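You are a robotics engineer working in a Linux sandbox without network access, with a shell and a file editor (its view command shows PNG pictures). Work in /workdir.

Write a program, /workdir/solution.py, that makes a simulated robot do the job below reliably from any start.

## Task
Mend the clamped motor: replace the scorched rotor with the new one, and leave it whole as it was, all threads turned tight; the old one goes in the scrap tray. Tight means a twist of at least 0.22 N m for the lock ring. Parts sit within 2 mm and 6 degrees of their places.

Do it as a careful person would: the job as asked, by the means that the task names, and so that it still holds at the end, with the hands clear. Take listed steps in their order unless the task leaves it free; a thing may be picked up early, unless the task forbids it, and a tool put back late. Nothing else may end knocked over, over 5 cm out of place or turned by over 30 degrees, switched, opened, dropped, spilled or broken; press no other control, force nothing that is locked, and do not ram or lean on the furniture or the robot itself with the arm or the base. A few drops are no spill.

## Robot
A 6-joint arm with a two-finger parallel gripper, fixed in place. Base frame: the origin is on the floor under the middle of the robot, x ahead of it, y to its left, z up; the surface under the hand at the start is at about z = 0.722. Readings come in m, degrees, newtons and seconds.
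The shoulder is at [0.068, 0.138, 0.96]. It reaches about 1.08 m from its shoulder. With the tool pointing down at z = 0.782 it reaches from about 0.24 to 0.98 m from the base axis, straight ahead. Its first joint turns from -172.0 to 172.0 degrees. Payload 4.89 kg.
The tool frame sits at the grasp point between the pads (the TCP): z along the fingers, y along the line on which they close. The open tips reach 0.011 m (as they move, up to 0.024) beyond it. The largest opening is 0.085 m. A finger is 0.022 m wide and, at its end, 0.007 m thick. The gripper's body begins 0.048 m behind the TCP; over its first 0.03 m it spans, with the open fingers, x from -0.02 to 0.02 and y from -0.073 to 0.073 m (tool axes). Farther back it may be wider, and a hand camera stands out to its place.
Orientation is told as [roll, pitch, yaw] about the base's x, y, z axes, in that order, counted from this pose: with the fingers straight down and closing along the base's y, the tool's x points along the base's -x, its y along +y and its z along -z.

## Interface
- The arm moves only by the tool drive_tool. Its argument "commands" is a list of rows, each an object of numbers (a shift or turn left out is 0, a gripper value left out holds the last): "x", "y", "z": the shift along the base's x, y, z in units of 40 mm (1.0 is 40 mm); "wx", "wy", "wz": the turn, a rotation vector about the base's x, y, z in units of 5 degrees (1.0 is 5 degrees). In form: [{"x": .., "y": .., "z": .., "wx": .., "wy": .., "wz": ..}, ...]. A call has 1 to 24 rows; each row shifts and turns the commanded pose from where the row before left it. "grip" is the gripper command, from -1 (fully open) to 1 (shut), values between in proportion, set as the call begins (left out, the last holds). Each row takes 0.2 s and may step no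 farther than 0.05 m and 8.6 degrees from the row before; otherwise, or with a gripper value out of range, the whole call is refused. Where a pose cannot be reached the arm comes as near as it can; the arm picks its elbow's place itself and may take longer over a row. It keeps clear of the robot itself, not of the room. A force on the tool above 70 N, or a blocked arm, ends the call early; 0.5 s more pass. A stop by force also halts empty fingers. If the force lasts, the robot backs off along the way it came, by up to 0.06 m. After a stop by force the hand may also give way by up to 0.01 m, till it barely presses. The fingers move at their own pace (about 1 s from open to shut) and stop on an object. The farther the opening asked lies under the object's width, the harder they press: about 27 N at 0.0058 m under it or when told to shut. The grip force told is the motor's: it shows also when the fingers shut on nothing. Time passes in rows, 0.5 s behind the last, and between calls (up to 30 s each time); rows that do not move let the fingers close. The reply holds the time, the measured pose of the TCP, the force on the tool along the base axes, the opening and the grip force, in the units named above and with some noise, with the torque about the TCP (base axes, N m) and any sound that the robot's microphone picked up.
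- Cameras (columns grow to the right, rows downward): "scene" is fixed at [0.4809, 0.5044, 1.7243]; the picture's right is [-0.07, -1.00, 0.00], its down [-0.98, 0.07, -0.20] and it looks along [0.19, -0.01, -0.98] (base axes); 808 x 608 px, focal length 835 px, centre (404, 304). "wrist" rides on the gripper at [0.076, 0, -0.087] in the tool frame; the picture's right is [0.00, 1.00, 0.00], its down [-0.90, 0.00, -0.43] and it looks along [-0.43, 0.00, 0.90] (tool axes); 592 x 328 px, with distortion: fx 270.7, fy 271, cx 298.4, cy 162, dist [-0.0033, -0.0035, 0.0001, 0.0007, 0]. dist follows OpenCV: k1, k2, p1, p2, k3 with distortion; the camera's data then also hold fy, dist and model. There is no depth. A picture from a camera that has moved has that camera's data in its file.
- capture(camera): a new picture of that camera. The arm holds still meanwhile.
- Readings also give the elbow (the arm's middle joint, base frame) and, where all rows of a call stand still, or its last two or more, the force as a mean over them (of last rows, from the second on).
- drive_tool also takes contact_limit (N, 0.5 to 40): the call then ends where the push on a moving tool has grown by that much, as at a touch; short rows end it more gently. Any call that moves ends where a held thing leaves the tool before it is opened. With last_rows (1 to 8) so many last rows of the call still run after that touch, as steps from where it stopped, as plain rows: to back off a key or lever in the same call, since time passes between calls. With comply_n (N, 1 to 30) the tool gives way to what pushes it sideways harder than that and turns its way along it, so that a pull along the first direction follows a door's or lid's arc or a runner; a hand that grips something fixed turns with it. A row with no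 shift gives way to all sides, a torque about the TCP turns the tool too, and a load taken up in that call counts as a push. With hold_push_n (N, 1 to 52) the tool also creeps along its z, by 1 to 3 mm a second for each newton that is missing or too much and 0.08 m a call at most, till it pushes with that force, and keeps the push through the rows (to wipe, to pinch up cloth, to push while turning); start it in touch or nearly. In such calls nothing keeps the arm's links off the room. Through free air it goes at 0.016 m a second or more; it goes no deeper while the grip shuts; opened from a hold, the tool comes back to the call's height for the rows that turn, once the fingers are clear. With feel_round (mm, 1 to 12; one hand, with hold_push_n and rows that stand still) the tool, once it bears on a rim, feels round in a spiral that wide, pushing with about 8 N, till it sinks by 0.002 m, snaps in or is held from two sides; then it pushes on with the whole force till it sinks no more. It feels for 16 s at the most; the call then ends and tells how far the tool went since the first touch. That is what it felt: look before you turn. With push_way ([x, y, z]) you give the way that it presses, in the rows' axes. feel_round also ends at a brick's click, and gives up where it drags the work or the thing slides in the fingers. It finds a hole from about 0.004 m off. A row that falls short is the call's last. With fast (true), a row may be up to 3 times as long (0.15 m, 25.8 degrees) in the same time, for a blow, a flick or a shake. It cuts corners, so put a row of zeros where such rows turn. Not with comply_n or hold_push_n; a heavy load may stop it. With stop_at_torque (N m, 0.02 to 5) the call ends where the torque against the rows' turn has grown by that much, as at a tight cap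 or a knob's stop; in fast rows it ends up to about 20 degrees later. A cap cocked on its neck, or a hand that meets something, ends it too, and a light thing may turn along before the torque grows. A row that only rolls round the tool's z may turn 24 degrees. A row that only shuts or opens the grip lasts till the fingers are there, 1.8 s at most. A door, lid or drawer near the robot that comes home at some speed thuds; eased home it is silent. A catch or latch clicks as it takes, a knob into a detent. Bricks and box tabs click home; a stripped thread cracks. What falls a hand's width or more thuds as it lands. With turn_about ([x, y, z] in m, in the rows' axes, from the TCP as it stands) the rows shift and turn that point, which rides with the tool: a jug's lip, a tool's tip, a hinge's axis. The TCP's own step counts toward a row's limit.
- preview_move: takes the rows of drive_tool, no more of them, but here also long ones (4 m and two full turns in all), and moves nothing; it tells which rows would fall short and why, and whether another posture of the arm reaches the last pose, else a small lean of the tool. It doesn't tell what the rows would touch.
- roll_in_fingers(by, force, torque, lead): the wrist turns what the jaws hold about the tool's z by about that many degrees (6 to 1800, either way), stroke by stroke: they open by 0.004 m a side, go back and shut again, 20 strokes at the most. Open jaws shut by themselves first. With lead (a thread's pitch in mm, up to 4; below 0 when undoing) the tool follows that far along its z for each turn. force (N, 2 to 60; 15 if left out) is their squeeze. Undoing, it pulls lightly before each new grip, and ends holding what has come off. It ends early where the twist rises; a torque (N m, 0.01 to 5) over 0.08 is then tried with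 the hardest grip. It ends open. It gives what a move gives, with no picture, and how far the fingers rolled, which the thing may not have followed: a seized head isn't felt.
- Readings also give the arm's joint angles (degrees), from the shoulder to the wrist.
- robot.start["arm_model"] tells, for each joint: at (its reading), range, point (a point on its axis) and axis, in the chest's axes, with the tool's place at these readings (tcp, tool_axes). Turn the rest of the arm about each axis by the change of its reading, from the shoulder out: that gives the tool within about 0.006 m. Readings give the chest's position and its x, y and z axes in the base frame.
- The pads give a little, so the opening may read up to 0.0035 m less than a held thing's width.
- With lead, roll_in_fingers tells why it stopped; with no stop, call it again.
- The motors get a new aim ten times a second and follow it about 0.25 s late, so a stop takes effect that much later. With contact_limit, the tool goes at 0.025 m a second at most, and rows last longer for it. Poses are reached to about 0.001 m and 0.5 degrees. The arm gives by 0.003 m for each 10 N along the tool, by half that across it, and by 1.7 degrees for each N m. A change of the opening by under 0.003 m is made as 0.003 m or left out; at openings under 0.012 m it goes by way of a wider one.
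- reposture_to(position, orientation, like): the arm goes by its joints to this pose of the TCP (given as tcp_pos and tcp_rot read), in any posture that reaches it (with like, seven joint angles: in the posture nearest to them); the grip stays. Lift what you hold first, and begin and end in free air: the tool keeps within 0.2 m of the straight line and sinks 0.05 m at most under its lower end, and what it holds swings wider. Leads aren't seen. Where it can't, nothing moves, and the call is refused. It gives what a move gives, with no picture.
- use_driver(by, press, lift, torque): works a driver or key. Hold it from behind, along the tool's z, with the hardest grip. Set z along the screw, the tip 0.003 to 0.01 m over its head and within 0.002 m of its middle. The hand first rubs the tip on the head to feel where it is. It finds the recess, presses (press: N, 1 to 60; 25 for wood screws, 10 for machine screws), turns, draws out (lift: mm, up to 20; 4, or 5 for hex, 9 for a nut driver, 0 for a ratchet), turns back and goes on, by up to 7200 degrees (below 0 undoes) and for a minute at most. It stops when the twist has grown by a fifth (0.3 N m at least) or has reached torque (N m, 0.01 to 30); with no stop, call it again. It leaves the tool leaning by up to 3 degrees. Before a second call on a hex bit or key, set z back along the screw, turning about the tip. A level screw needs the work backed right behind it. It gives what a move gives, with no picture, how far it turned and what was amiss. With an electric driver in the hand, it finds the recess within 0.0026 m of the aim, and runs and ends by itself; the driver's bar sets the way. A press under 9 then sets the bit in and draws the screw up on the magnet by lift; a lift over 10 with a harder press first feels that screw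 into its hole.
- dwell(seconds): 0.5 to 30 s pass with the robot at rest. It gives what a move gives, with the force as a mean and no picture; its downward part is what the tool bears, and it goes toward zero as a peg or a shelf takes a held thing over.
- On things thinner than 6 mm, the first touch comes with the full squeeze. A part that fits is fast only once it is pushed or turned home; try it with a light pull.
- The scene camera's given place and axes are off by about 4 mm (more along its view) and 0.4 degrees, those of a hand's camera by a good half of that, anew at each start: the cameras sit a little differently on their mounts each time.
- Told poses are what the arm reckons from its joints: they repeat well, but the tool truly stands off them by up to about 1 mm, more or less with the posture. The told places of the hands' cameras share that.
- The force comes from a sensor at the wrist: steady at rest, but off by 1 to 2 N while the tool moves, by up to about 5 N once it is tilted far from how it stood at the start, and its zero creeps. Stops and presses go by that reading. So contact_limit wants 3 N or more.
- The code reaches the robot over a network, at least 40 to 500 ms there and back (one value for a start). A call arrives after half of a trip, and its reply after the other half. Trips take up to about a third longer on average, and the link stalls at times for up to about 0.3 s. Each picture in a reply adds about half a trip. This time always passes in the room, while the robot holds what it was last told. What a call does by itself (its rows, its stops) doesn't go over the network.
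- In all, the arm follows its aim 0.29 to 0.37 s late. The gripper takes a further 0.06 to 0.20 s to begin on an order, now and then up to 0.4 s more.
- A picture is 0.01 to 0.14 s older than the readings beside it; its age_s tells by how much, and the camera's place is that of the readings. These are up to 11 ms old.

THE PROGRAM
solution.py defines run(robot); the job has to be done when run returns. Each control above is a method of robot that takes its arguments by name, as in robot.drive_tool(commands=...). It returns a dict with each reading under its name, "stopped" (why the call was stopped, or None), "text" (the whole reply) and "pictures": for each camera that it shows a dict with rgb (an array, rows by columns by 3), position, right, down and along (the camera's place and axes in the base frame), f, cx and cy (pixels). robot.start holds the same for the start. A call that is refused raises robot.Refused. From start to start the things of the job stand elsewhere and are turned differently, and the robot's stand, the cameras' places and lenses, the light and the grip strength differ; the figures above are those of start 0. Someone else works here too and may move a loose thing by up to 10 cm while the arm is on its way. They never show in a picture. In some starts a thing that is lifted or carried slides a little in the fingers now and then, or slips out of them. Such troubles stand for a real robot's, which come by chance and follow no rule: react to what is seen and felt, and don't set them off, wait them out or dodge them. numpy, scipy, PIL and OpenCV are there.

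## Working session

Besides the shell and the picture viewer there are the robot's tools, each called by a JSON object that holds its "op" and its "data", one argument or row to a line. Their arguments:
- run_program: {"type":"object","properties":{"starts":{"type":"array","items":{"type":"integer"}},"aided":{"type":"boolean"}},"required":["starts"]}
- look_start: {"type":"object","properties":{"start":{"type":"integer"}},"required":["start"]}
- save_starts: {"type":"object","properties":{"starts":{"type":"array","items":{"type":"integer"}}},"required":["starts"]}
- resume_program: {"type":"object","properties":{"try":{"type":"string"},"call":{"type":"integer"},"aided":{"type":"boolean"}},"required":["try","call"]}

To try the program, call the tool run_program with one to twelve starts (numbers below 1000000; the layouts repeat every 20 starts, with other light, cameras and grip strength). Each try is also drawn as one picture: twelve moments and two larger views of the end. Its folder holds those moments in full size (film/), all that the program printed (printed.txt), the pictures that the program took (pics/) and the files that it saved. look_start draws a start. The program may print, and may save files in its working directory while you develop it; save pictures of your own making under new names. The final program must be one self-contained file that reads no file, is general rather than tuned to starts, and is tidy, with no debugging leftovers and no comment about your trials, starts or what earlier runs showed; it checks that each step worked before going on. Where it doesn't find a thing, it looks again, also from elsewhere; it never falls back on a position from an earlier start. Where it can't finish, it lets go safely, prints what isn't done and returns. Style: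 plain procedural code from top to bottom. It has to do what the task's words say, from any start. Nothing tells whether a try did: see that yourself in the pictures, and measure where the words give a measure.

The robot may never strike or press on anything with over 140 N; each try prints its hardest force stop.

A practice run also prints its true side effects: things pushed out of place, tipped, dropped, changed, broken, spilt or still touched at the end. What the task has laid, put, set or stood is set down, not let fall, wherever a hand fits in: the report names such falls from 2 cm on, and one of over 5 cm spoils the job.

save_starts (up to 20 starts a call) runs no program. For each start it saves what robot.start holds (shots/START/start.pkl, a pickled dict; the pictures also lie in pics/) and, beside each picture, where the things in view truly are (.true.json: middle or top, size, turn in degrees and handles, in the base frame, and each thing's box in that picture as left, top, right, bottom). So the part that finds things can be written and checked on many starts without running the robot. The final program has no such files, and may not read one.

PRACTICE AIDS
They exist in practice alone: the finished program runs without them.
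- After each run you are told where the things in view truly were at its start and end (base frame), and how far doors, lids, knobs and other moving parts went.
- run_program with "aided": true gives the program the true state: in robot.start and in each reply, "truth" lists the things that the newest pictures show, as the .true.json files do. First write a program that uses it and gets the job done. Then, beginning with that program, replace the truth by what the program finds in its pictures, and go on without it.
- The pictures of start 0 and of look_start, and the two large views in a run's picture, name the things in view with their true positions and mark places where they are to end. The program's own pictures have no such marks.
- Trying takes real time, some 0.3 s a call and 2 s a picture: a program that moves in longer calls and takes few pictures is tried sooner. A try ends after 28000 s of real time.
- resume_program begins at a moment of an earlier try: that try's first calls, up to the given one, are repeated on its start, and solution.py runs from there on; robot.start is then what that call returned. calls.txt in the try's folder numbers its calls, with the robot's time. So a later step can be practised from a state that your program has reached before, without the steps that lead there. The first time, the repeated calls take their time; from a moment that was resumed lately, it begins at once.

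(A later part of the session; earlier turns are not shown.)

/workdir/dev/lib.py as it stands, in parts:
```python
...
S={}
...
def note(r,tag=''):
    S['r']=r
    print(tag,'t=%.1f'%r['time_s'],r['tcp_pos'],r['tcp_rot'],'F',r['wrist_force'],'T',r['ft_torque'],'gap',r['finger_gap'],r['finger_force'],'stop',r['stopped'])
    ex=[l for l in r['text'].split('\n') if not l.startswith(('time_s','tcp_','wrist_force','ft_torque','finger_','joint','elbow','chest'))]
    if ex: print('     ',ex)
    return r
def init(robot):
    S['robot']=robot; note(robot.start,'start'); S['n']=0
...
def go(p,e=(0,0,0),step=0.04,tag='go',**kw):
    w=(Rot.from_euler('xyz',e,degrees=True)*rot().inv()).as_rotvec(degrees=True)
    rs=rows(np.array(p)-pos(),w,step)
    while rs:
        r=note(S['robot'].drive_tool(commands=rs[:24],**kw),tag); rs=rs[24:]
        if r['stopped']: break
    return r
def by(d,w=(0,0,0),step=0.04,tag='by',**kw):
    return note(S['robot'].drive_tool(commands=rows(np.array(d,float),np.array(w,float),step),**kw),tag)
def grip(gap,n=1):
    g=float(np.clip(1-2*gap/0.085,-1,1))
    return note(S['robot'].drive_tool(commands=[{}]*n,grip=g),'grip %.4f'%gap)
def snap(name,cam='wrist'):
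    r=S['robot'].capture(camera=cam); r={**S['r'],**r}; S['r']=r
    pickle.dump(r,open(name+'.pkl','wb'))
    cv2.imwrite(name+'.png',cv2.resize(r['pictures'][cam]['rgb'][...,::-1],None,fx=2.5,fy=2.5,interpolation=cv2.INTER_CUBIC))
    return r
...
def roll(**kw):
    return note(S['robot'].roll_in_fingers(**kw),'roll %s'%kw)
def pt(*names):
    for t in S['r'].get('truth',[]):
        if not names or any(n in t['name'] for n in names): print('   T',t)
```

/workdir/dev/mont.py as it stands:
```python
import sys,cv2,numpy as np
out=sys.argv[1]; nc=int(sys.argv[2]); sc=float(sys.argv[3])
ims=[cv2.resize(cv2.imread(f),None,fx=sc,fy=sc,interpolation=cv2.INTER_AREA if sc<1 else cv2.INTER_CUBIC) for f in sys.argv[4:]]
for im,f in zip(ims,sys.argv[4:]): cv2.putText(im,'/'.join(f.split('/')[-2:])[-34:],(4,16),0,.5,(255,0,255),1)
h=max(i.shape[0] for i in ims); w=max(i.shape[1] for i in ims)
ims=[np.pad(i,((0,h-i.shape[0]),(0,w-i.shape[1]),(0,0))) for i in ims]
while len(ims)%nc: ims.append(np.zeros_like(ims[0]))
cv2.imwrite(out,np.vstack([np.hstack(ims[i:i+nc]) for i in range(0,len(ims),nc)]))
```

View /workdir/v.png

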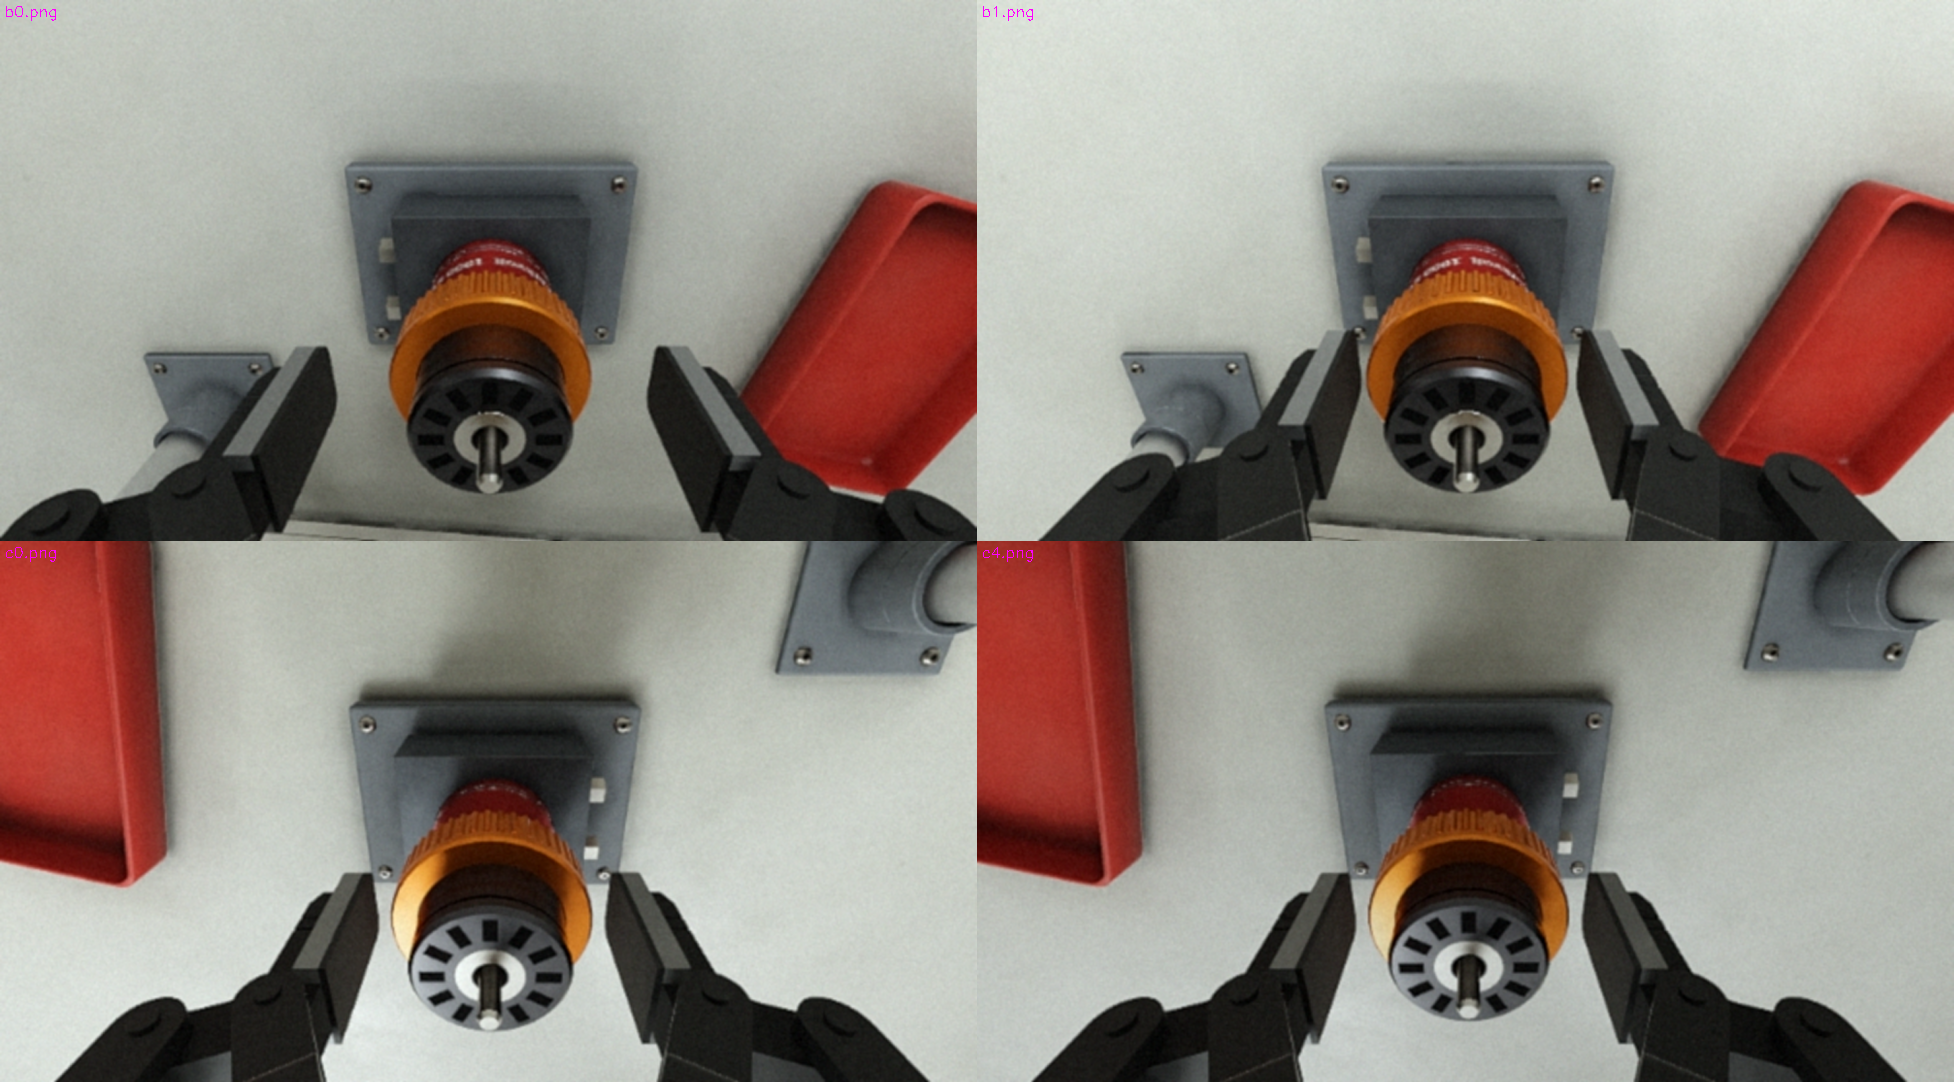

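```bash
cd /workdir; cat > dev/e3.py <<'E'
def run(robot):
    init(robot)
    go([.685,.45,1.0])
    go([.685,.45,.86])
    go([.685,.45,.812]); snap('b0')
    grip(0.062)
    for i in range(3):
        r=roll(by=-1800,force=30,lead=-1.0); snap('c%d'%i); pt('lock','bell'); print(r['text'])
        if r['finger_force']>3: break
E
cat dev/lib.py dev/e3.py > solution.py
```

```text
(no output)
```

{"op": "run_program", "data": {
  "starts": [0],
  "aided": true
}}

```text
start 0: the program ran to its end; ended at 107 s after 9 calls; force stops 0; side effects: mo lock is still touched; picture: runs/005_start0/film.png
truly, at the start (base frame, m): new rotor middle [0.765, 0.315, 0.778], turned -90.0 degrees; end bell middle [0.685, 0.45, 0.812], turned -90.0 degrees; lock ring middle [0.685, 0.45, 0.799], turned -90.0 degrees; scorched rotor middle [0.685, 0.45, 0.784], turned -90.0 degrees; scrap tray top [0.729, 0.626, 0.726], turned -105.0 degrees; small red bearing middle [0.63, 0.075, 0.726], turned -90.0 degrees; spur retainer middle [0.66, 0.133, 0.729], turned -90.0 degrees; small red bearing middle [0.63, 0.017, 0.726], turned -90.0 degrees; large blue bearing middle [0.69, 0.075, 0.726], turned -90.0 degrees; large blue bearing middle [0.69, 0.017, 0.726], turned -90.0 degrees; gearbox cover middle [0.77, 0.085, 0.737], turned -90.0 degrees
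truly, at the end (base frame, m): new rotor middle [0.765, 0.315, 0.778], turned -90.0 degrees; end bell middle [0.685, 0.45, 0.812], turned -90.0 degrees; lock ring middle [0.685, 0.45, 0.807], turned 89.0 degrees; scorched rotor middle [0.685, 0.45, 0.784], turned -90.0 degrees; scrap tray top [0.729, 0.626, 0.726], turned -105.0 degrees; scrap tray middle [0.729, 0.626, 0.734], turned -105.0 degrees; motor leaflet middle [0.965, 0.498, 0.855], turned -97.0 degrees; gearbox cover middle [0.77, 0.085, 0.737], turned -90.0 degrees; large blue bearing middle [0.69, 0.075, 0.726], turned -90.0 degrees; large blue bearing middle [0.69, 0.017, 0.726], turned -90.0 degrees; small red bearing middle [0.63, 0.017, 0.726], turned -90.0 degrees
06] [-0.2, 0.1, 0.0] F [-0.3, -0.3, -0.2] T [0.05, -0.06, 0.0] gap 0.0853 0.1 stop None
go t=4.3 [0.6857, 0.4497, 0.8598] [-0.1, 0.1, 0.0] F [0.3, -0.2, 0.0] T [0.01, 0.03, 0.0] gap 0.0853 0.2 stop None
go t=5.5 [0.6848, 0.4501, 0.8121] [0.4, 0.0, 0.0] F [-0.3, 0.1, 0.3] T [-0.03, -0.04, 0.01] gap 0.0853 0.0 stop None
grip 0.0620 t=7.2 [0.6847, 0.45, 0.8122] [0.4, 0.0, 0.0] F [-0.3, 0.0, 0.5] T [-0.02, -0.05, 0.0] gap 0.0626 0.0 stop None
      ['mean force: [-0.38, -0.01, 0.34]']
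roll {'by': -1800, 'force': 30, 'lead': -1.0} t=74.2 [0.6847, 0.4502, 0.8155] [0.5, -0.2, -180.0] F [-0.2, -0.5, -0.1] T [0.07, -0.05, 0.0] gap 0.0653 0.1 stop None
      ['mean force: [-0.13, -0.39, -0.12]', 'fingers rolled: -900.0', 'strokes: 6']
   T {'name': 'end bell', 'centre': [0.685, 0.45, 0.812], 'size': [0.042, 0.042, 0.024], 'yaw': -90.0, 'tilt': 0, 'foot_top_z': [0.8, 0.824]}
   T {'name': 'lock ring', 'centre': [0.685, 0.45, 0.802], 'size': [0.052, 0.052, 0.015], 'yaw': 89.0, 'tilt': 0, 'foot_top_z': [0.794, 0.809]}
time_s: 74.2
tcp_pos: [0.6847, 0.4502, 0.8155]
tcp_rot: [0.5, -0.2, -180.0]
wrist_force: [-0.2, -0.5, -0.1]
mean force: [-0.13, -0.39, -0.12]
ft_torque: [0.07, -0.05, 0.0]
finger_gap: 0.0653
finger_force: 0.1
joint angles: [25.9, 47.9, 0.0, 70.4, 117.9, 90.4, -154.1]
elbow: [0.341, 0.1439, 1.2449]
chest position: [0.0, -0.0, 0.9599]
chest axes: [[1.0, 0.0, 0.0], [0.0, 1.0, 0.0], [0.0, 0.0, 1.0]]
fingers rolled: -900.0
strokes: 6
roll {'by': -1800, 'force': 30, 'lead': -1.0} t=106.5 [0.6849, 0.4504, 0.822] [0.3, -0.5, 179.9] F [0.2, -0.6, -0.5] T [0.09, 0.02, -0.01] gap 0.052 26.6 stop it has come off its thread and is still held
      ['fingers rolled: -360.0', 'strokes: 3', 'stopped: it has come off its thread and is still held']
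   T {'name': 'end bell', 'centre': [0.685, 0.45, 0.812], 'size': [0.042, 0.042, 0.024], 'yaw': -90.0, 'tilt': 0, 'foot_top_z': [0.8, 0.824]}
   T {'name': 'lock ring', 'centre': [0.685, 0.45, 0.807], 'size': [0.052, 0.052, 0.015], 'yaw': 89.0, 'tilt': 1, 'foot_top_z': [0.799, 0.816]}
time_s: 106.5
tcp_pos: [0.6849, 0.4504, 0.822]
tcp_rot: [0.3, -0.5, 179.9]
wrist_force: [0.2, -0.6, -0.5]
ft_torque: [0.09, 0.02, -0.01]
finger_gap: 0.052
finger_force: 26.6
joint angles: [25.8, 47.6, 0.0, 70.1, 117.0, 90.0, -154.2]
elbow: [0.3393, 0.1429, 1.247]
chest position: [0.0, -0.0, 0.9599]
chest axes: [[1.0, 0.0, 0.0], [0.0, 1.0, 0.0], [0.0, 0.0, 1.0]]
fingers rolled: -360.0
strokes: 3
stopped: it has come off its thread and is still held
```

```bash
cd /workdir; cat >> dev/lib.py <<'E'
def down(d,lim=5,step=0.004,tag='down',**kw):
    return by((0,0,-d),step=max(step,d/24+1e-6),tag=tag,contact_limit=lim,**kw)
def dwell(s=0.5): return note(S['robot'].dwell(seconds=s),'dwell')
E
cat > dev/e4.py <<'E'
def run(robot):
    init(robot) if 'tcp_pos' in robot.start else (S.update(robot=robot), dwell())
    by((0,0,.06),step=.01); snap('d0'); pt('lock','bell')
    by((0,0,0),(0,0,-180))
    go([.56,.55,.88]); 
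    go([.56,.55,.76]); snap('d1'); pt('lock')
    down(.03); dwell(); snap('d2'); pt('lock')
    grip(.07); by((0,0,.05)); snap('d3'); pt('lock')
    go([.56,.55,.88]); go([.685,.45,.88]); snap('d4')
    go([.62,.45,.88]); go([.62,.45,.83],(0,-50,0)); snap('d5');go([.62,.45,.88]);go([.685,.45,.88])
    go([.685,.45,.83]); snap('d6')
    grip(0.03); snap('d7')
    by((0,0,.01),step=.002); snap('d8'); pt('bell')
    by((0,0,.05),step=.005); snap('d9'); pt()
    go([.56,.45,.88]); go([.56,.45,.77]); down(.04); dwell(); snap('e0'); pt('bell')
    grip(.06); by((0,0,.05)); snap('e1'); pt('bell')
    go([.56,.45,.88]); go([.685,.45,.88]); snap('e2'); go([.685,.45,.84]); snap('e3'); pt()
    go([.685,.45,.88]);go([.63,.45,.88]); go([.65,.45,.83],(0,-50,0)); snap('e4');go([.63,.45,.88]);go([.685,.45,.88])
E
cat dev/lib.py dev/e4.py > solution.py
```

```text
(no output)
```

{"op": "resume_program", "data": {
  "try": "runs/005_start0",
  "call": 8,
  "aided": true
}}

```text
start 0: the program ran to its end; ended at 166 s after 47 calls; force stops 0; side effects: none; picture: runs/006_start0/film.png
truly, at the start (base frame, m): new rotor middle [0.765, 0.315, 0.778], turned -90.0 degrees; end bell middle [0.685, 0.45, 0.812], turned -90.0 degrees; lock ring middle [0.685, 0.45, 0.799], turned -90.0 degrees; scorched rotor middle [0.685, 0.45, 0.784], turned -90.0 degrees; scrap tray top [0.729, 0.626, 0.726], turned -105.0 degrees; small red bearing middle [0.63, 0.075, 0.726], turned -90.0 degrees; spur retainer middle [0.66, 0.133, 0.729], turned -90.0 degrees; small red bearing middle [0.63, 0.017, 0.726], turned -90.0 degrees; large blue bearing middle [0.69, 0.075, 0.726], turned -90.0 degrees; large blue bearing middle [0.69, 0.017, 0.726], turned -90.0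 degrees; gearbox cover middle [0.77, 0.085, 0.737], turned -90.0 degrees
truly, at the end (base frame, m): new rotor middle [0.765, 0.315, 0.778], turned -90.0 degrees; rotor spacer middle [0.685, 0.45, 0.814], turned -90.0 degrees; sensor ring middle [0.685, 0.45, 0.804], turned -90.0 degrees; end bell middle [0.56, 0.45, 0.734], turned -90.0 degrees; lock ring middle [0.561, 0.55, 0.729], turned -90.0 degrees; scorched rotor middle [0.685, 0.45, 0.784], turned -90.0 degrees; scrap tray top [0.729, 0.626, 0.726], turned -105.0 degrees; scrap tray middle [0.729, 0.626, 0.734], turned -105.0 degrees; motor leaflet middle [0.965, 0.498, 0.855], turned -97.0 degrees; gearbox cover middle [0.77, 0.085, 0.737], turned -90.0 degrees
, 'tilt': 0, 'foot_top_z': [0.726, 0.83]}
   T {'name': 'rotor spacer', 'centre': [0.685, 0.45, 0.814], 'size': [0.014, 0.014, 0.008], 'yaw': -90.0, 'tilt': 0, 'foot_top_z': [0.81, 0.818]}
   T {'name': 'sensor ring', 'centre': [0.685, 0.45, 0.804], 'size': [0.032, 0.032, 0.009], 'yaw': -90.0, 'tilt': 0, 'foot_top_z': [0.8, 0.809]}
   T {'name': 'end bell', 'centre': [0.56, 0.45, 0.734], 'size': [0.042, 0.042, 0.024], 'yaw': -90.0, 'tilt': 0, 'foot_top_z': [0.722, 0.746]}
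   T {'name': 'lock ring', 'centre': [0.561, 0.55, 0.729], 'size': [0.052, 0.052, 0.015], 'yaw': -90.0, 'tilt': 0, 'foot_top_z': [0.722, 0.737]}
   T {'name': 'scorched rotor', 'centre': [0.685, 0.45, 0.784], 'size': [0.02, 0.02, 0.104], 'yaw': -90.0, 'tilt': 0, 'foot_top_z': [0.732, 0.836]}
   T {'name': 'scrap tray', 'top': [0.729, 0.626, 0.726], 'size': [0.08, 0.13], 'yaw': -105.0}
   T {'name': 'scrap tray', 'centre': [0.729, 0.626, 0.734], 'size': [0.09, 0.14, 0.024], 'yaw': -105.0, 'tilt': 0, 'foot_top_z': [0.722, 0.746]}
   T {'name': 'motor leaflet', 'centre': [0.965, 0.498, 0.855], 'size': [0.42, 0.193, 0.265], 'yaw': -97.0, 'tilt': 0, 'foot_top_z': [0.722, 0.987]}
   T {'name': 'spur retainer', 'centre': [0.66, 0.133, 0.729], 'size': [0.017, 0.017, 0.014], 'yaw': -90.0, 'tilt': 0, 'foot_top_z': [0.722, 0.736]}
   T {'name': 'gearbox cover', 'centre': [0.77, 0.085, 0.737], 'size': [0.172, 0.059, 0.031], 'yaw': -90.0, 'tilt': 0, 'foot_top_z': [0.722, 0.753]}
   T {'name': 'large blue bearing', 'centre': [0.69, 0.075, 0.726], 'size': [0.028, 0.028, 0.008], 'yaw': -90.0, 'tilt': 0, 'foot_top_z': [0.722, 0.73]}
   T {'name': 'small red bearing', 'centre': [0.63, 0.075, 0.726], 'size': [0.022, 0.022, 0.008], 'yaw': -90.0, 'tilt': 0, 'foot_top_z': [0.722, 0.73]}
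   T {'name': 'large blue bearing', 'centre': [0.69, 0.017, 0.726], 'size': [0.028, 0.028, 0.008], 'yaw': -90.0, 'tilt': 0, 'foot_top_z': [0.722, 0.73]}
go t=158.8 [0.6855, 0.45, 0.8801] [0.0, 0.1, 0.0] F [0.2, -0.1, -0.7] T [0.01, 0.01, -0.01] gap 0.0605 0.0 stop None
go t=160.0 [0.6294, 0.4502, 0.8796] [0.0, 0.0, 0.0] F [0.2, 0.7, -0.2] T [-0.1, 0.03, 0.0] gap 0.0605 0.1 stop None
go t=162.4 [0.65, 0.45, 0.8304] [0.1, -50.0, 0.3] F [0.0, 0.0, 1.6] T [0.01, 0.15, 0.04] gap 0.0605 0.1 stop None
go t=164.9 [0.6296, 0.4499, 0.8797] [-0.2, -0.2, 0.0] F [0.3, -0.3, -0.8] T [0.04, 0.04, 0.0] gap 0.0605 0.0 stop None
go t=166.1 [0.6851, 0.4502, 0.8802] [-0.2, 0.0, 0.0] F [0.9, 0.0, 0.2] T [-0.01, 0.09, 0.01] gap 0.0605 0.2 stop None
```

```bash
cd /workdir/runs/006_start0; grep -v "^   T" printed.txt | cut -c1-200 | head -40; python3 /workdir/dev/mont.py /workdir/v.png 2 0.66 d0.png d3.png d5.png d7.png e3.png e4.png
```

```text
start t=106.5 [0.6848, 0.4504, 0.8221] [0.3, -0.5, 179.9] F [0.2, -0.6, -0.5] T [0.09, 0.02, -0.01] gap 0.052 26.4 stop it has come off its thread and is still held
      ['fingers rolled: -360.0', 'strokes: 3', 'stopped: it has come off its thread and is still held']
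by t=108.5 [0.6848, 0.4503, 0.8819] [0.3, -0.5, 179.9] F [0.2, -0.4, -0.5] T [0.05, 0.02, -0.02] gap 0.052 27.5 stop None
by t=114.2 [0.6851, 0.4504, 0.8818] [0.2, -0.4, 0.0] F [-0.4, 0.3, -0.7] T [-0.05, -0.06, 0.01] gap 0.052 26.8 stop None
go t=115.8 [0.559, 0.5501, 0.8799] [0.1, -0.1, 0.1] F [0.4, -0.3, -0.5] T [0.05, 0.05, 0.0] gap 0.052 26.7 stop None
go t=117.2 [0.5605, 0.5496, 0.7602] [0.2, -0.1, 0.1] F [0.5, 0.3, 0.1] T [-0.06, 0.07, 0.01] gap 0.052 26.5 stop None
down t=119.5 [0.5607, 0.5499, 0.744] [0.1, 0.0, 0.1] F [-0.3, -0.3, 0.8] T [0.01, -0.02, 0.02] gap 0.052 26.6 stop stopped in row 6: the force on the tool changed by as much as was asked; the commande
      ["stopped in row 6: the force on the tool changed by as much as was asked; the commanded pose now lies on the row's line, as far along as the tool got"]
dwell t=120.6 [0.5608, 0.5499, 0.744] [0.1, 0.0, 0.1] F [-0.1, -0.3, 0.3] T [0.02, -0.02, 0.02] gap 0.052 26.5 stop None
      ['mean force: [-0.23, -0.27, 0.34]']
grip 0.0700 t=122.3 [0.5608, 0.5499, 0.744] [0.1, 0.0, 0.1] F [-0.1, -0.1, 0.4] T [0.01, -0.02, 0.02] gap 0.07 0.0 stop None
      ['mean force: [-0.15, -0.26, 0.36]']
by t=123.5 [0.5609, 0.5495, 0.7941] [0.2, -0.1, 0.1] F [0.0, -0.5, -0.3] T [0.07, -0.01, 0.0] gap 0.07 0.2 stop None
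go t=125.2 [0.5597, 0.5509, 0.8801] [-0.2, -0.2, -0.4] F [-0.7, 0.0, -0.9] T [-0.01, -0.1, -0.01] gap 0.07 0.2 stop None
go t=127.0 [0.6857, 0.4497, 0.8801] [-0.2, 0.4, 0.1] F [-0.1, 0.4, -0.6] T [-0.08, -0.04, 0.03] gap 0.07 0.0 stop None
go t=128.5 [0.6192, 0.45, 0.8799] [0.2, -0.3, 0.0] F [0.0, -0.6, -0.3] T [0.1, 0.0, 0.01] gap 0.07 0.1 stop None
go t=130.7 [0.6203, 0.4502, 0.8305] [-0.1, -49.7, -0.2] F [0.0, -0.3, 0.5] T [0.05, 0.03, 0.07] gap 0.07 0.0 stop None
go t=133.2 [0.6205, 0.4499, 0.8797] [0.2, 0.0, 0.0] F [0.2, -0.4, -0.4] T [0.02, 0.01, 0.01] gap 0.07 0.0 stop None
go t=134.4 [0.6849, 0.4502, 0.8797] [0.2, 0.2, 0.0] F [-0.2, 0.0, -0.1] T [-0.02, -0.04, 0.01] gap 0.07 0.0 stop None
go t=135.6 [0.6851, 0.45, 0.8304] [-0.3, -0.1, 0.0] F [-1.1, -0.5, -0.2] T [0.07, -0.17, 0.02] gap 0.07 0.1 stop None
grip 0.0300 t=138.1 [0.6851, 0.45, 0.8306] [-0.2, -0.1, 0.0] F [-1.1, -0.8, -0.3] T [0.1, -0.18, 0.01] gap 0.0371 26.0 stop None
      ['mean force: [-1.1, -0.71, -0.22]']
by t=140.2 [0.6852, 0.45, 0.8401] [-0.2, -0.1, 0.0] F [0.0, -0.6, -0.7] T [0.09, -0.01, -0.01] gap 0.0371 26.2 stop None
by t=143.3 [0.6847, 0.4496, 0.8906] [-0.2, -0.1, 0.0] F [0.4, -0.1, -0.6] T [0.0, 0.03, 0.01] gap 0.0371 26.4 stop None
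go t=145.2 [0.5602, 0.4501, 0.8795] [-0.3, -0.1, 0.0] F [-0.5, -0.7, -0.8] T [0.09, -0.09, 0.02] gap 0.0371 26.8 stop None
go t=146.6 [0.56, 0.4505, 0.7699] [0.3, -0.2, 0.0] F [-0.3, -0.3, -0.2] T [0.05, -0.04, 0.02] gap 0.0371 25.8 stop None
down t=148.6 [0.5605, 0.4503, 0.7525] [0.3, -0.1, 0.0] F [-0.1, 0.3, 0.4] T [-0.07, 0.0, 0.02] gap 0.0371 26.7 stop stopped in row 7: the force on the tool changed by as much as was asked; the command
      ["stopped in row 7: the force on the tool changed by as much as was asked; the commanded pose now lies on the row's line, as far along as the tool got"]
dwell t=149.7 [0.5605, 0.4503, 0.7525] [0.3, -0.1, 0.0] F [0.1, 0.0, -0.2] T [-0.01, -0.01, 0.03] gap 0.0371 26.8 stop None
      ['mean force: [0.08, 0.21, 0.03]']
grip 0.0600 t=151.5 [0.5605, 0.4504, 0.7525] [0.3, -0.1, 0.0] F [0.2, 0.2, 0.2] T [-0.04, 0.01, 0.02] gap 0.0605 0.1 stop None
      ['mean force: [0.03, 0.2, 0.11]']
by t=152.7 [0.56, 0.4501, 0.8026] [0.3, -0.2, 0.0] F [-0.1, -0.1, -0.9] T [-0.01, -0.02, 0.0] gap 0.0605 0.0 stop None
go t=154.2 [0.5594, 0.45, 0.8798] [0.0, 0.1, 0.0] F [-0.1, 0.0, -0.7] T [-0.02, -0.01, -0.01] gap 0.0605 0.1 stop None
go t=155.8 [0.6858, 0.4501, 0.8802] [0.0, 0.3, 0.0] F [0.0, 0.1, -0.3] T [-0.03, -0.02, 0.01] gap 0.0605 0.0 stop None
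go t=157.3 [0.6846, 0.4501, 0.84] [-0.1, -0.4, 0.0] F [0.1, -0.1, 0.2] T [0.01, 0.01, 0.01] gap 0.0605 0.0 stop None
go t=158.8 [0.6855, 0.45, 0.8801] [0.0, 0.1, 0.0] F [0.2, -0.1, -0.7] T [0.01, 0.01, -0.01] gap 0.0605 0.0 stop None
go t=160.0 [0.6294, 0.4502, 0.8796] [0.0, 0.0, 0.0] F [0.2, 0.7, -0.2] T [-0.1, 0.03, 0.0] gap 0.0605 0.1 stop None
go t=162.4 [0.65, 0.45, 0.8304] [0.1, -50.0, 0.3] F [0.0, 0.0, 1.6] T [0.01, 0.15, 0.04] gap 0.0605 0.1 stop None
go t=164.9 [0.6296, 0.4499, 0.8797] [-0.2, -0.2, 0.0] F [0.3, -0.3, -0.8] T [0.04, 0.04, 0.0] gap 0.0605 0.0 stop None
```

View /workdir/v.png

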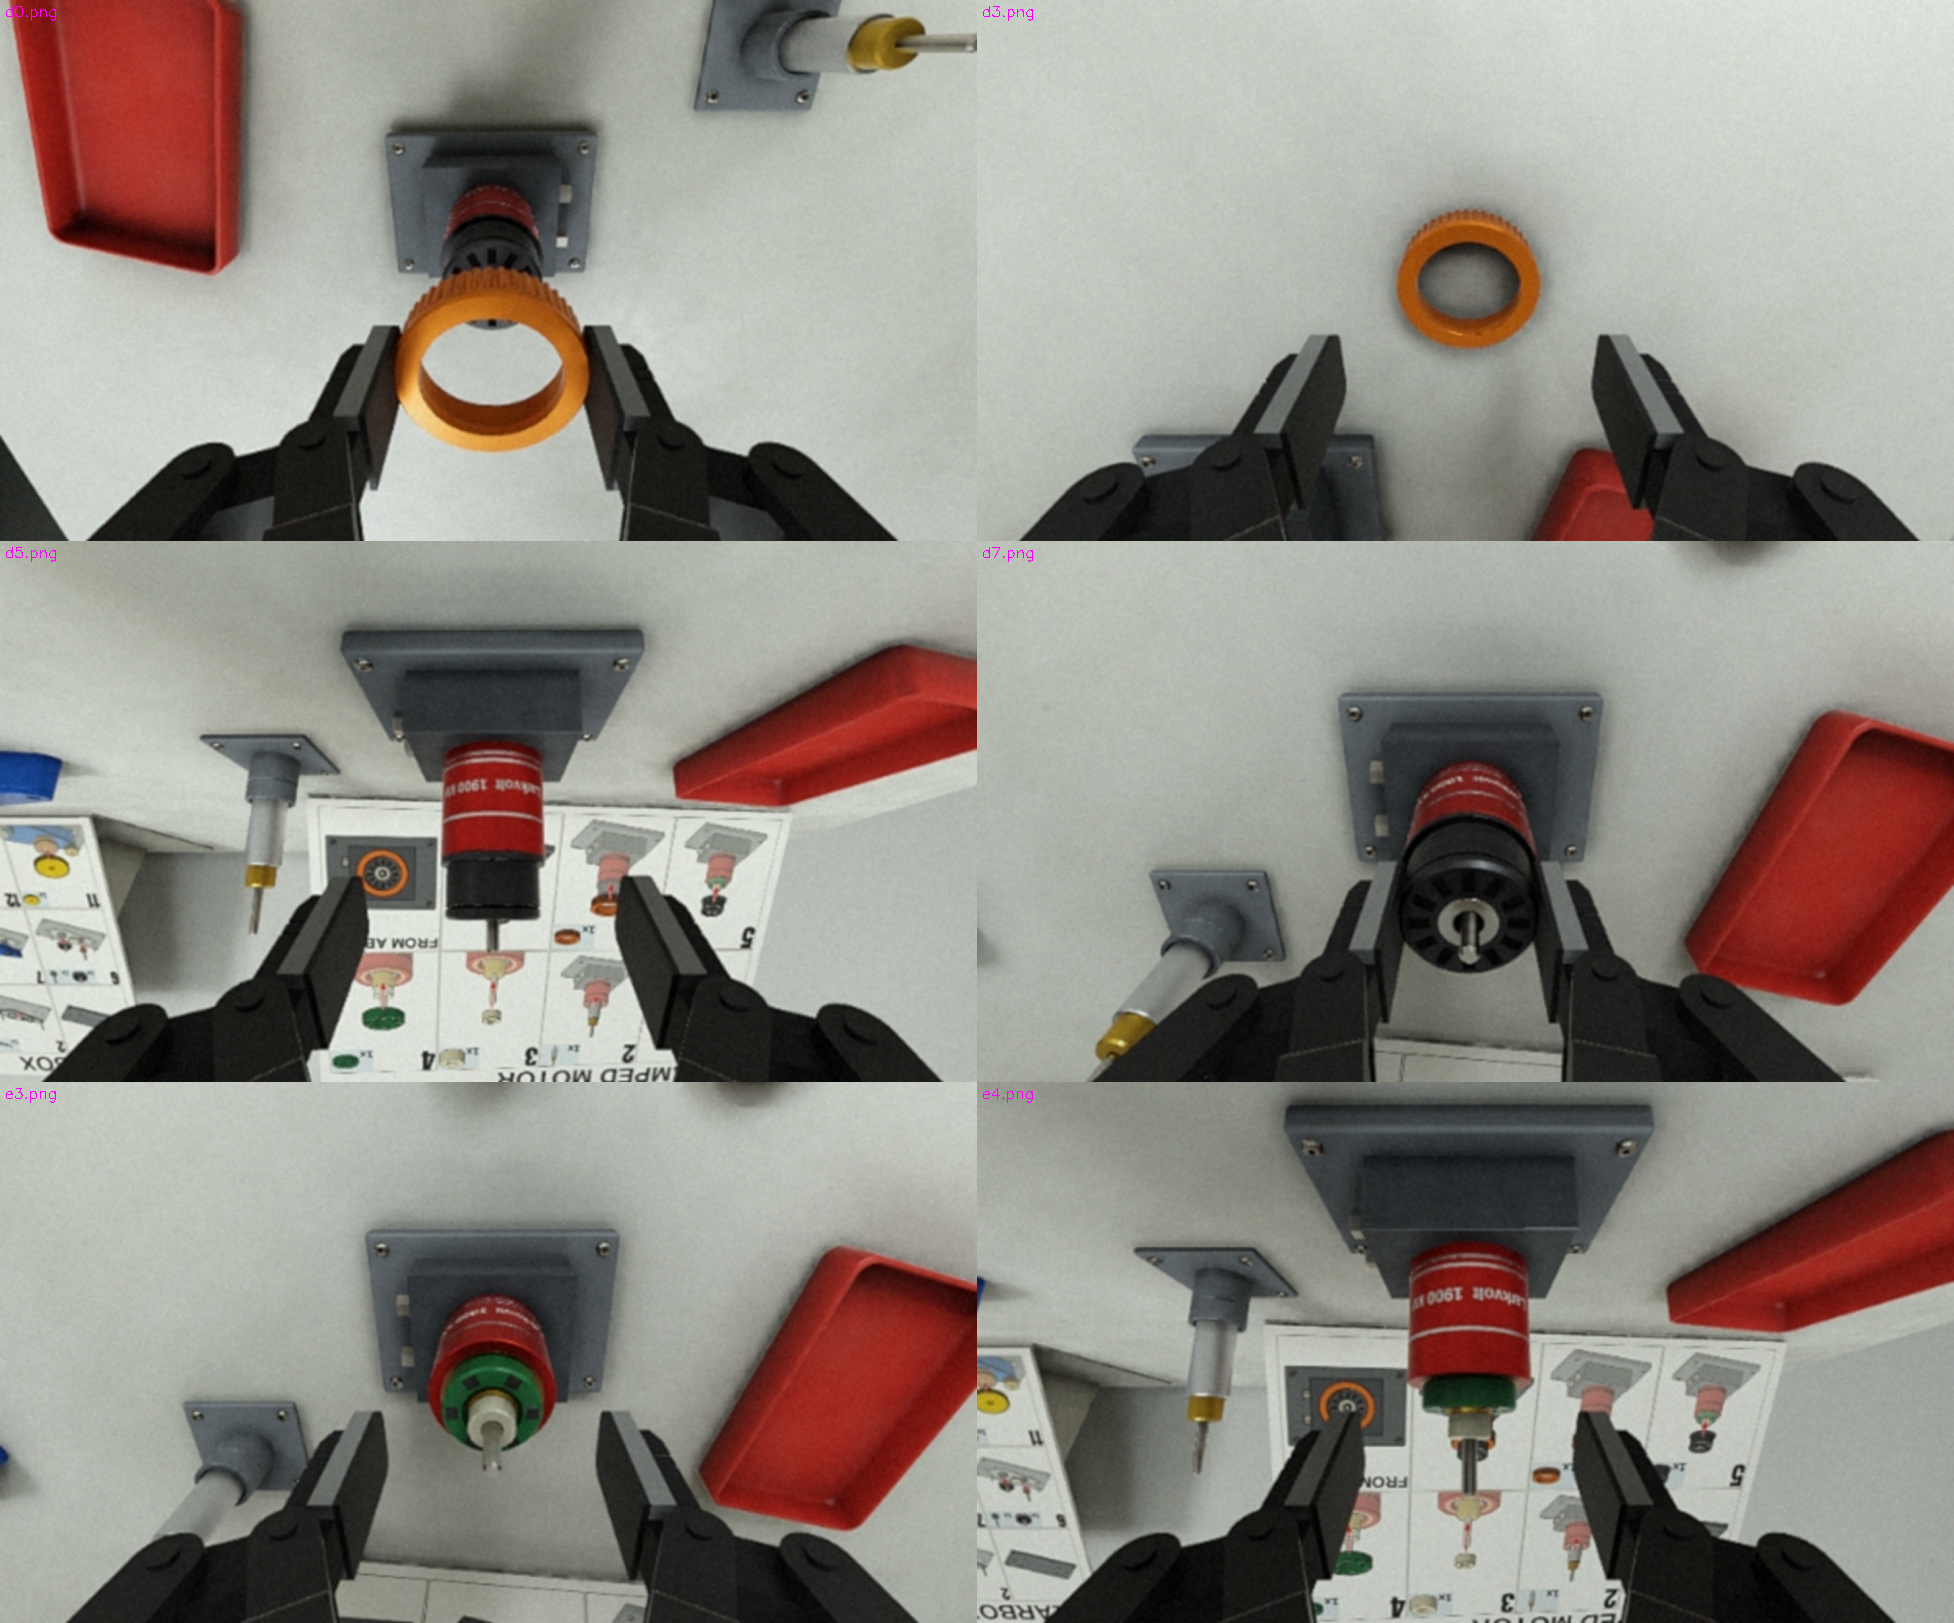

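```bash
cd /workdir; cat > dev/e5.py <<'E'
def run(robot):
    init(robot) if 'tcp_pos' in robot.start else (S.update(robot=robot), dwell())
    go([.50,.38,.88])
    for g in (.085,.07,.06,.052,.042,.032,.02,.014,.005,0):
        grip(g,3); go([.50,.38,.755]); down(.03,lim=4,step=.002,tag='TIP'); dwell(); by((0,0,.01))
    grip(.05); go([.5,.38,.88]); go([.685,.45,.88])
E
cat dev/lib.py dev/e5.py > solution.py; tail -3 runs/006_start0/calls.txt
```

```text
53 162.6 s capture
54 164.9 s drive_tool
55 166.1 s drive_tool
```

{"op": "resume_program", "data": {
  "try": "runs/006_start0",
  "call": 47,
  "aided": true
}}

```text
start 0: the program ran to its end; ended at 236 s after 54 calls; force stops 0; side effects: none; picture: runs/007_start0/film.png
truly, at the start (base frame, m): new rotor middle [0.765, 0.315, 0.778], turned -90.0 degrees; end bell middle [0.685, 0.45, 0.812], turned -90.0 degrees; lock ring middle [0.685, 0.45, 0.799], turned -90.0 degrees; scorched rotor middle [0.685, 0.45, 0.784], turned -90.0 degrees; scrap tray top [0.729, 0.626, 0.726], turned -105.0 degrees; small red bearing middle [0.63, 0.075, 0.726], turned -90.0 degrees; spur retainer middle [0.66, 0.133, 0.729], turned -90.0 degrees; small red bearing middle [0.63, 0.017, 0.726], turned -90.0 degrees; large blue bearing middle [0.69, 0.075, 0.726], turned -90.0 degrees; large blue bearing middle [0.69, 0.017, 0.726], turned -90.0 degrees; gearbox cover middle [0.77, 0.085, 0.737], turned -90.0 degrees
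truly, at the end (base frame, m): new rotor middle [0.765, 0.315, 0.778], turned -90.0 degrees; rotor spacer middle [0.685, 0.45, 0.814], turned -90.0 degrees; sensor ring middle [0.685, 0.45, 0.804], turned -90.0 degrees; end bell middle [0.56, 0.45, 0.734], turned -90.0 degrees; lock ring middle [0.561, 0.55, 0.729], turned -90.0 degrees; scorched rotor middle [0.685, 0.45, 0.784], turned -90.0 degrees; scrap tray top [0.729, 0.626, 0.726], turned -105.0 degrees; scrap tray middle [0.729, 0.626, 0.734], turned -105.0 degrees; motor leaflet middle [0.965, 0.498, 0.855], turned -97.0 degrees; gearbox cover middle [0.77, 0.085, 0.737], turned -90.0 degrees
7, 0.49]']
by t=217.3 [0.4996, 0.3804, 0.756] [0.0, -0.3, 0.0] F [0.1, 0.0, -0.8] T [0.0, -0.01, 0.01] gap 0.0143 0.1 stop None
grip 0.0050 t=218.9 [0.4996, 0.3804, 0.7559] [0.0, -0.3, 0.0] F [0.0, -0.1, -0.9] T [0.0, -0.01, 0.01] gap 0.0048 0.2 stop None
      ['mean force: [-0.06, -0.03, -0.79]']
go t=219.9 [0.5006, 0.3805, 0.7549] [0.0, 0.3, 0.0] F [0.0, 0.1, -0.5] T [-0.02, 0.0, 0.02] gap 0.0048 0.0 stop None
TIP t=221.9 [0.5005, 0.38, 0.7462] [0.0, 0.2, 0.0] F [0.5, 0.0, 0.2] T [-0.02, 0.07, 0.02] gap 0.0048 0.0 stop stopped in row 7: the force on the tool changed by as much as was asked; the commanded pose now lies on the row's line, as far along as the tool got
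      ["stopped in row 7: the force on the tool changed by as much as was asked; the commanded pose now lies on the row's line, as far along as the tool got"]
dwell t=223.1 [0.5005, 0.38, 0.7462] [0.0, 0.2, 0.0] F [0.6, 0.2, 0.4] T [-0.03, 0.09, 0.02] gap 0.0048 0.1 stop None
      ['mean force: [0.58, 0.14, 0.31]']
by t=224.1 [0.5005, 0.3801, 0.7559] [0.0, 0.2, 0.0] F [-0.5, -0.4, -0.6] T [0.04, -0.09, 0.0] gap 0.0048 0.0 stop None
grip 0.0000 t=225.7 [0.5005, 0.3801, 0.7558] [0.0, 0.2, 0.0] F [-0.4, -0.5, -0.6] T [0.07, -0.06, 0.0] gap 0.0 22.0 stop None
      ['mean force: [-0.48, -0.35, -0.71]']
go t=226.7 [0.4993, 0.3802, 0.755] [0.0, 0.2, 0.0] F [-0.5, -0.5, -0.7] T [0.07, -0.07, 0.01] gap 0.0 21.7 stop None
TIP t=228.8 [0.4995, 0.38, 0.7458] [0.0, 0.2, 0.0] F [0.5, -0.1, 0.8] T [0.0, 0.06, 0.03] gap 0.0 22.4 stop stopped in row 7: the force on the tool changed by as much as was asked; the commanded pose now lies on the row's line, as far along as the tool got
      ["stopped in row 7: the force on the tool changed by as much as was asked; the commanded pose now lies on the row's line, as far along as the tool got"]
dwell t=229.9 [0.4995, 0.38, 0.7458] [0.0, 0.2, 0.0] F [0.7, -0.2, 0.7] T [0.01, 0.09, 0.02] gap 0.0 21.7 stop None
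      ['mean force: [0.56, -0.21, 0.66]']
by t=230.9 [0.4995, 0.38, 0.7555] [0.0, 0.2, 0.0] F [0.0, 0.3, -0.5] T [-0.05, 0.0, -0.01] gap 0.0 21.6 stop None
grip 0.0500 t=232.7 [0.4995, 0.38, 0.7555] [0.0, 0.2, 0.0] F [-0.1, 0.3, -0.6] T [-0.04, -0.01, -0.01] gap 0.0503 0.1 stop None
      ['mean force: [-0.09, 0.37, -0.59]']
go t=234.3 [0.4996, 0.3796, 0.8804] [0.0, -0.3, 0.0] F [-0.1, -0.5, -1.0] T [0.06, -0.01, 0.0] gap 0.0503 0.1 stop None
go t=236.1 [0.6862, 0.4504, 0.8795] [-0.4, 0.3, 0.0] F [0.0, 0.0, -0.1] T [-0.02, -0.03, 0.01] gap 0.0503 0.1 stop None
```

```bash
cd /workdir; grep -A2 -E "^TIP" runs/007_start0/printed.txt | grep -E "TIP|dwell" | cut -c1-130
```

```text
TIP t=164.9 [0.4996, 0.3802, 0.7326] [0.0, -0.3, 0.0] F [0.3, 0.5, 0.7] T [-0.1, 0.05, 0.02] gap 0.0853 0.3 stop stopped in row 13
dwell t=166.1 [0.4997, 0.3803, 0.7326] [0.0, -0.3, 0.0] F [0.5, 0.5, 0.7] T [-0.1, 0.07, 0.02] gap 0.0853 0.1 stop None
TIP t=172.6 [0.5004, 0.3794, 0.738] [0.0, 0.2, 0.0] F [0.1, 0.0, 1.1] T [-0.01, 0.05, 0.0] gap 0.0704 0.3 stop stopped in row 11: 
dwell t=173.8 [0.5005, 0.3794, 0.738] [0.0, 0.2, 0.0] F [0.4, -0.2, 0.5] T [-0.01, 0.06, 0.02] gap 0.0704 0.0 stop None
TIP t=180.0 [0.5001, 0.3805, 0.7408] [0.0, 0.2, 0.0] F [0.1, 0.1, 0.6] T [-0.05, 0.05, 0.02] gap 0.0605 0.2 stop stopped in row 10
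dwell t=181.2 [0.5002, 0.3805, 0.7408] [0.0, 0.2, 0.0] F [0.1, 0.0, 0.3] T [-0.03, 0.01, 0.04] gap 0.0605 0.2 stop None
TIP t=187.1 [0.5001, 0.3798, 0.7424] [0.0, 0.2, 0.0] F [-0.3, 0.0, 0.4] T [-0.03, -0.05, 0.01] gap 0.0524 0.1 stop stopped in row 
dwell t=188.3 [0.5001, 0.3798, 0.7424] [0.0, 0.2, 0.0] F [-0.3, -0.4, 0.4] T [0.03, -0.04, 0.02] gap 0.0524 0.1 stop None
TIP t=194.3 [0.5008, 0.3806, 0.744] [0.0, 0.2, 0.0] F [0.3, -0.4, 0.5] T [0.05, 0.06, 0.04] gap 0.0425 0.0 stop stopped in row 8: 
dwell t=195.5 [0.5008, 0.3806, 0.744] [0.0, 0.2, 0.0] F [0.4, -0.1, 0.6] T [0.01, 0.05, 0.04] gap 0.0425 0.0 stop None
TIP t=201.2 [0.4995, 0.3797, 0.7452] [0.0, -0.2, 0.0] F [0.0, -0.1, 0.0] T [0.01, 0.0, 0.03] gap 0.0323 0.0 stop stopped in row 7:
dwell t=202.4 [0.4996, 0.3797, 0.7452] [0.0, -0.3, 0.0] F [-0.1, -0.2, -0.1] T [0.02, -0.01, 0.02] gap 0.0323 0.0 stop None
TIP t=208.2 [0.5008, 0.3797, 0.7459] [0.0, 0.2, 0.0] F [0.6, 0.3, 0.0] T [-0.04, 0.11, 0.01] gap 0.0204 0.1 stop stopped in row 7:
dwell t=209.3 [0.5008, 0.3797, 0.7459] [0.0, 0.2, 0.0] F [0.8, 0.2, -0.2] T [-0.04, 0.13, 0.01] gap 0.0204 0.1 stop None
TIP t=215.1 [0.4995, 0.3804, 0.746] [0.0, -0.2, 0.0] F [0.4, 0.2, 0.7] T [-0.02, 0.02, 0.01] gap 0.0143 0.1 stop stopped in row 7:
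dwell t=216.3 [0.4995, 0.3804, 0.7461] [0.0, -0.2, 0.0] F [0.2, 0.1, 0.6] T [-0.02, 0.02, 0.0] gap 0.0143 0.0 stop None
TIP t=221.9 [0.5005, 0.38, 0.7462] [0.0, 0.2, 0.0] F [0.5, 0.0, 0.2] T [-0.02, 0.07, 0.02] gap 0.0048 0.0 stop stopped in row 7: t
dwell t=223.1 [0.5005, 0.38, 0.7462] [0.0, 0.2, 0.0] F [0.6, 0.2, 0.4] T [-0.03, 0.09, 0.02] gap 0.0048 0.1 stop None
TIP t=228.8 [0.4995, 0.38, 0.7458] [0.0, 0.2, 0.0] F [0.5, -0.1, 0.8] T [0.0, 0.06, 0.03] gap 0.0 22.4 stop stopped in row 7: the 
dwell t=229.9 [0.4995, 0.38, 0.7458] [0.0, 0.2, 0.0] F [0.7, -0.2, 0.7] T [0.01, 0.09, 0.02] gap 0.0 21.7 stop None
```

```bash
cd /workdir; cat > dev/e6.py <<'E'
def run(robot):
    init(robot) if 'tcp_pos' in robot.start else (S.update(robot=robot), dwell())
    M=np.array([.685,.45])
    grip(.045); go([*M,.84]); go([*M,.8247],step=.005); snap('f0')
    grip(.02); snap('f1'); by((0,0,.05),step=.005); snap('f2'); pt('sensor','spacer','scorch')
    go([*M,.88]);go([.56,.37,.88]); go([.56,.37,.76]); down(.03,lim=4); snap('f3'); grip(.045); by((0,0,.03)); snap('f4')
    go([.56,.37,.88]); go([*M,.88]); grip(.026); go([*M,.85]); snap('f5'); go([*M,.8355],step=.005); snap('f6')
    grip(.005); snap('f7'); by((0,0,.04),step=.005); snap('f8'); pt('sensor','spacer','scorch')
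    go([*M,.88]);go([.50,.41,.88]); go([.50,.41,.76]); down(.03,lim=4); snap('g0'); grip(.03); by((0,0,.02)); snap('g1')
    go([.50,.41,.88]); go([*M,.88]); go([*M,.85]); snap('g2'); 
    go([*M,.8255],step=.005); snap('g3'); grip(.005); snap('g4')
    by((0,0,.01),step=.002); by((0,0,.03),step=.004); by((0,0,.06),step=.005); snap('g5'); snap('g5s','scene'); pt('sensor','spacer','scorch')
    go([.76,.51,.93]); snap('g6');  go([.76,.51,.90]); snap('g7'); snap('g7s','scene')
E
cat dev/lib.py dev/e6.py > solution.py
```

```text
(no output)
```

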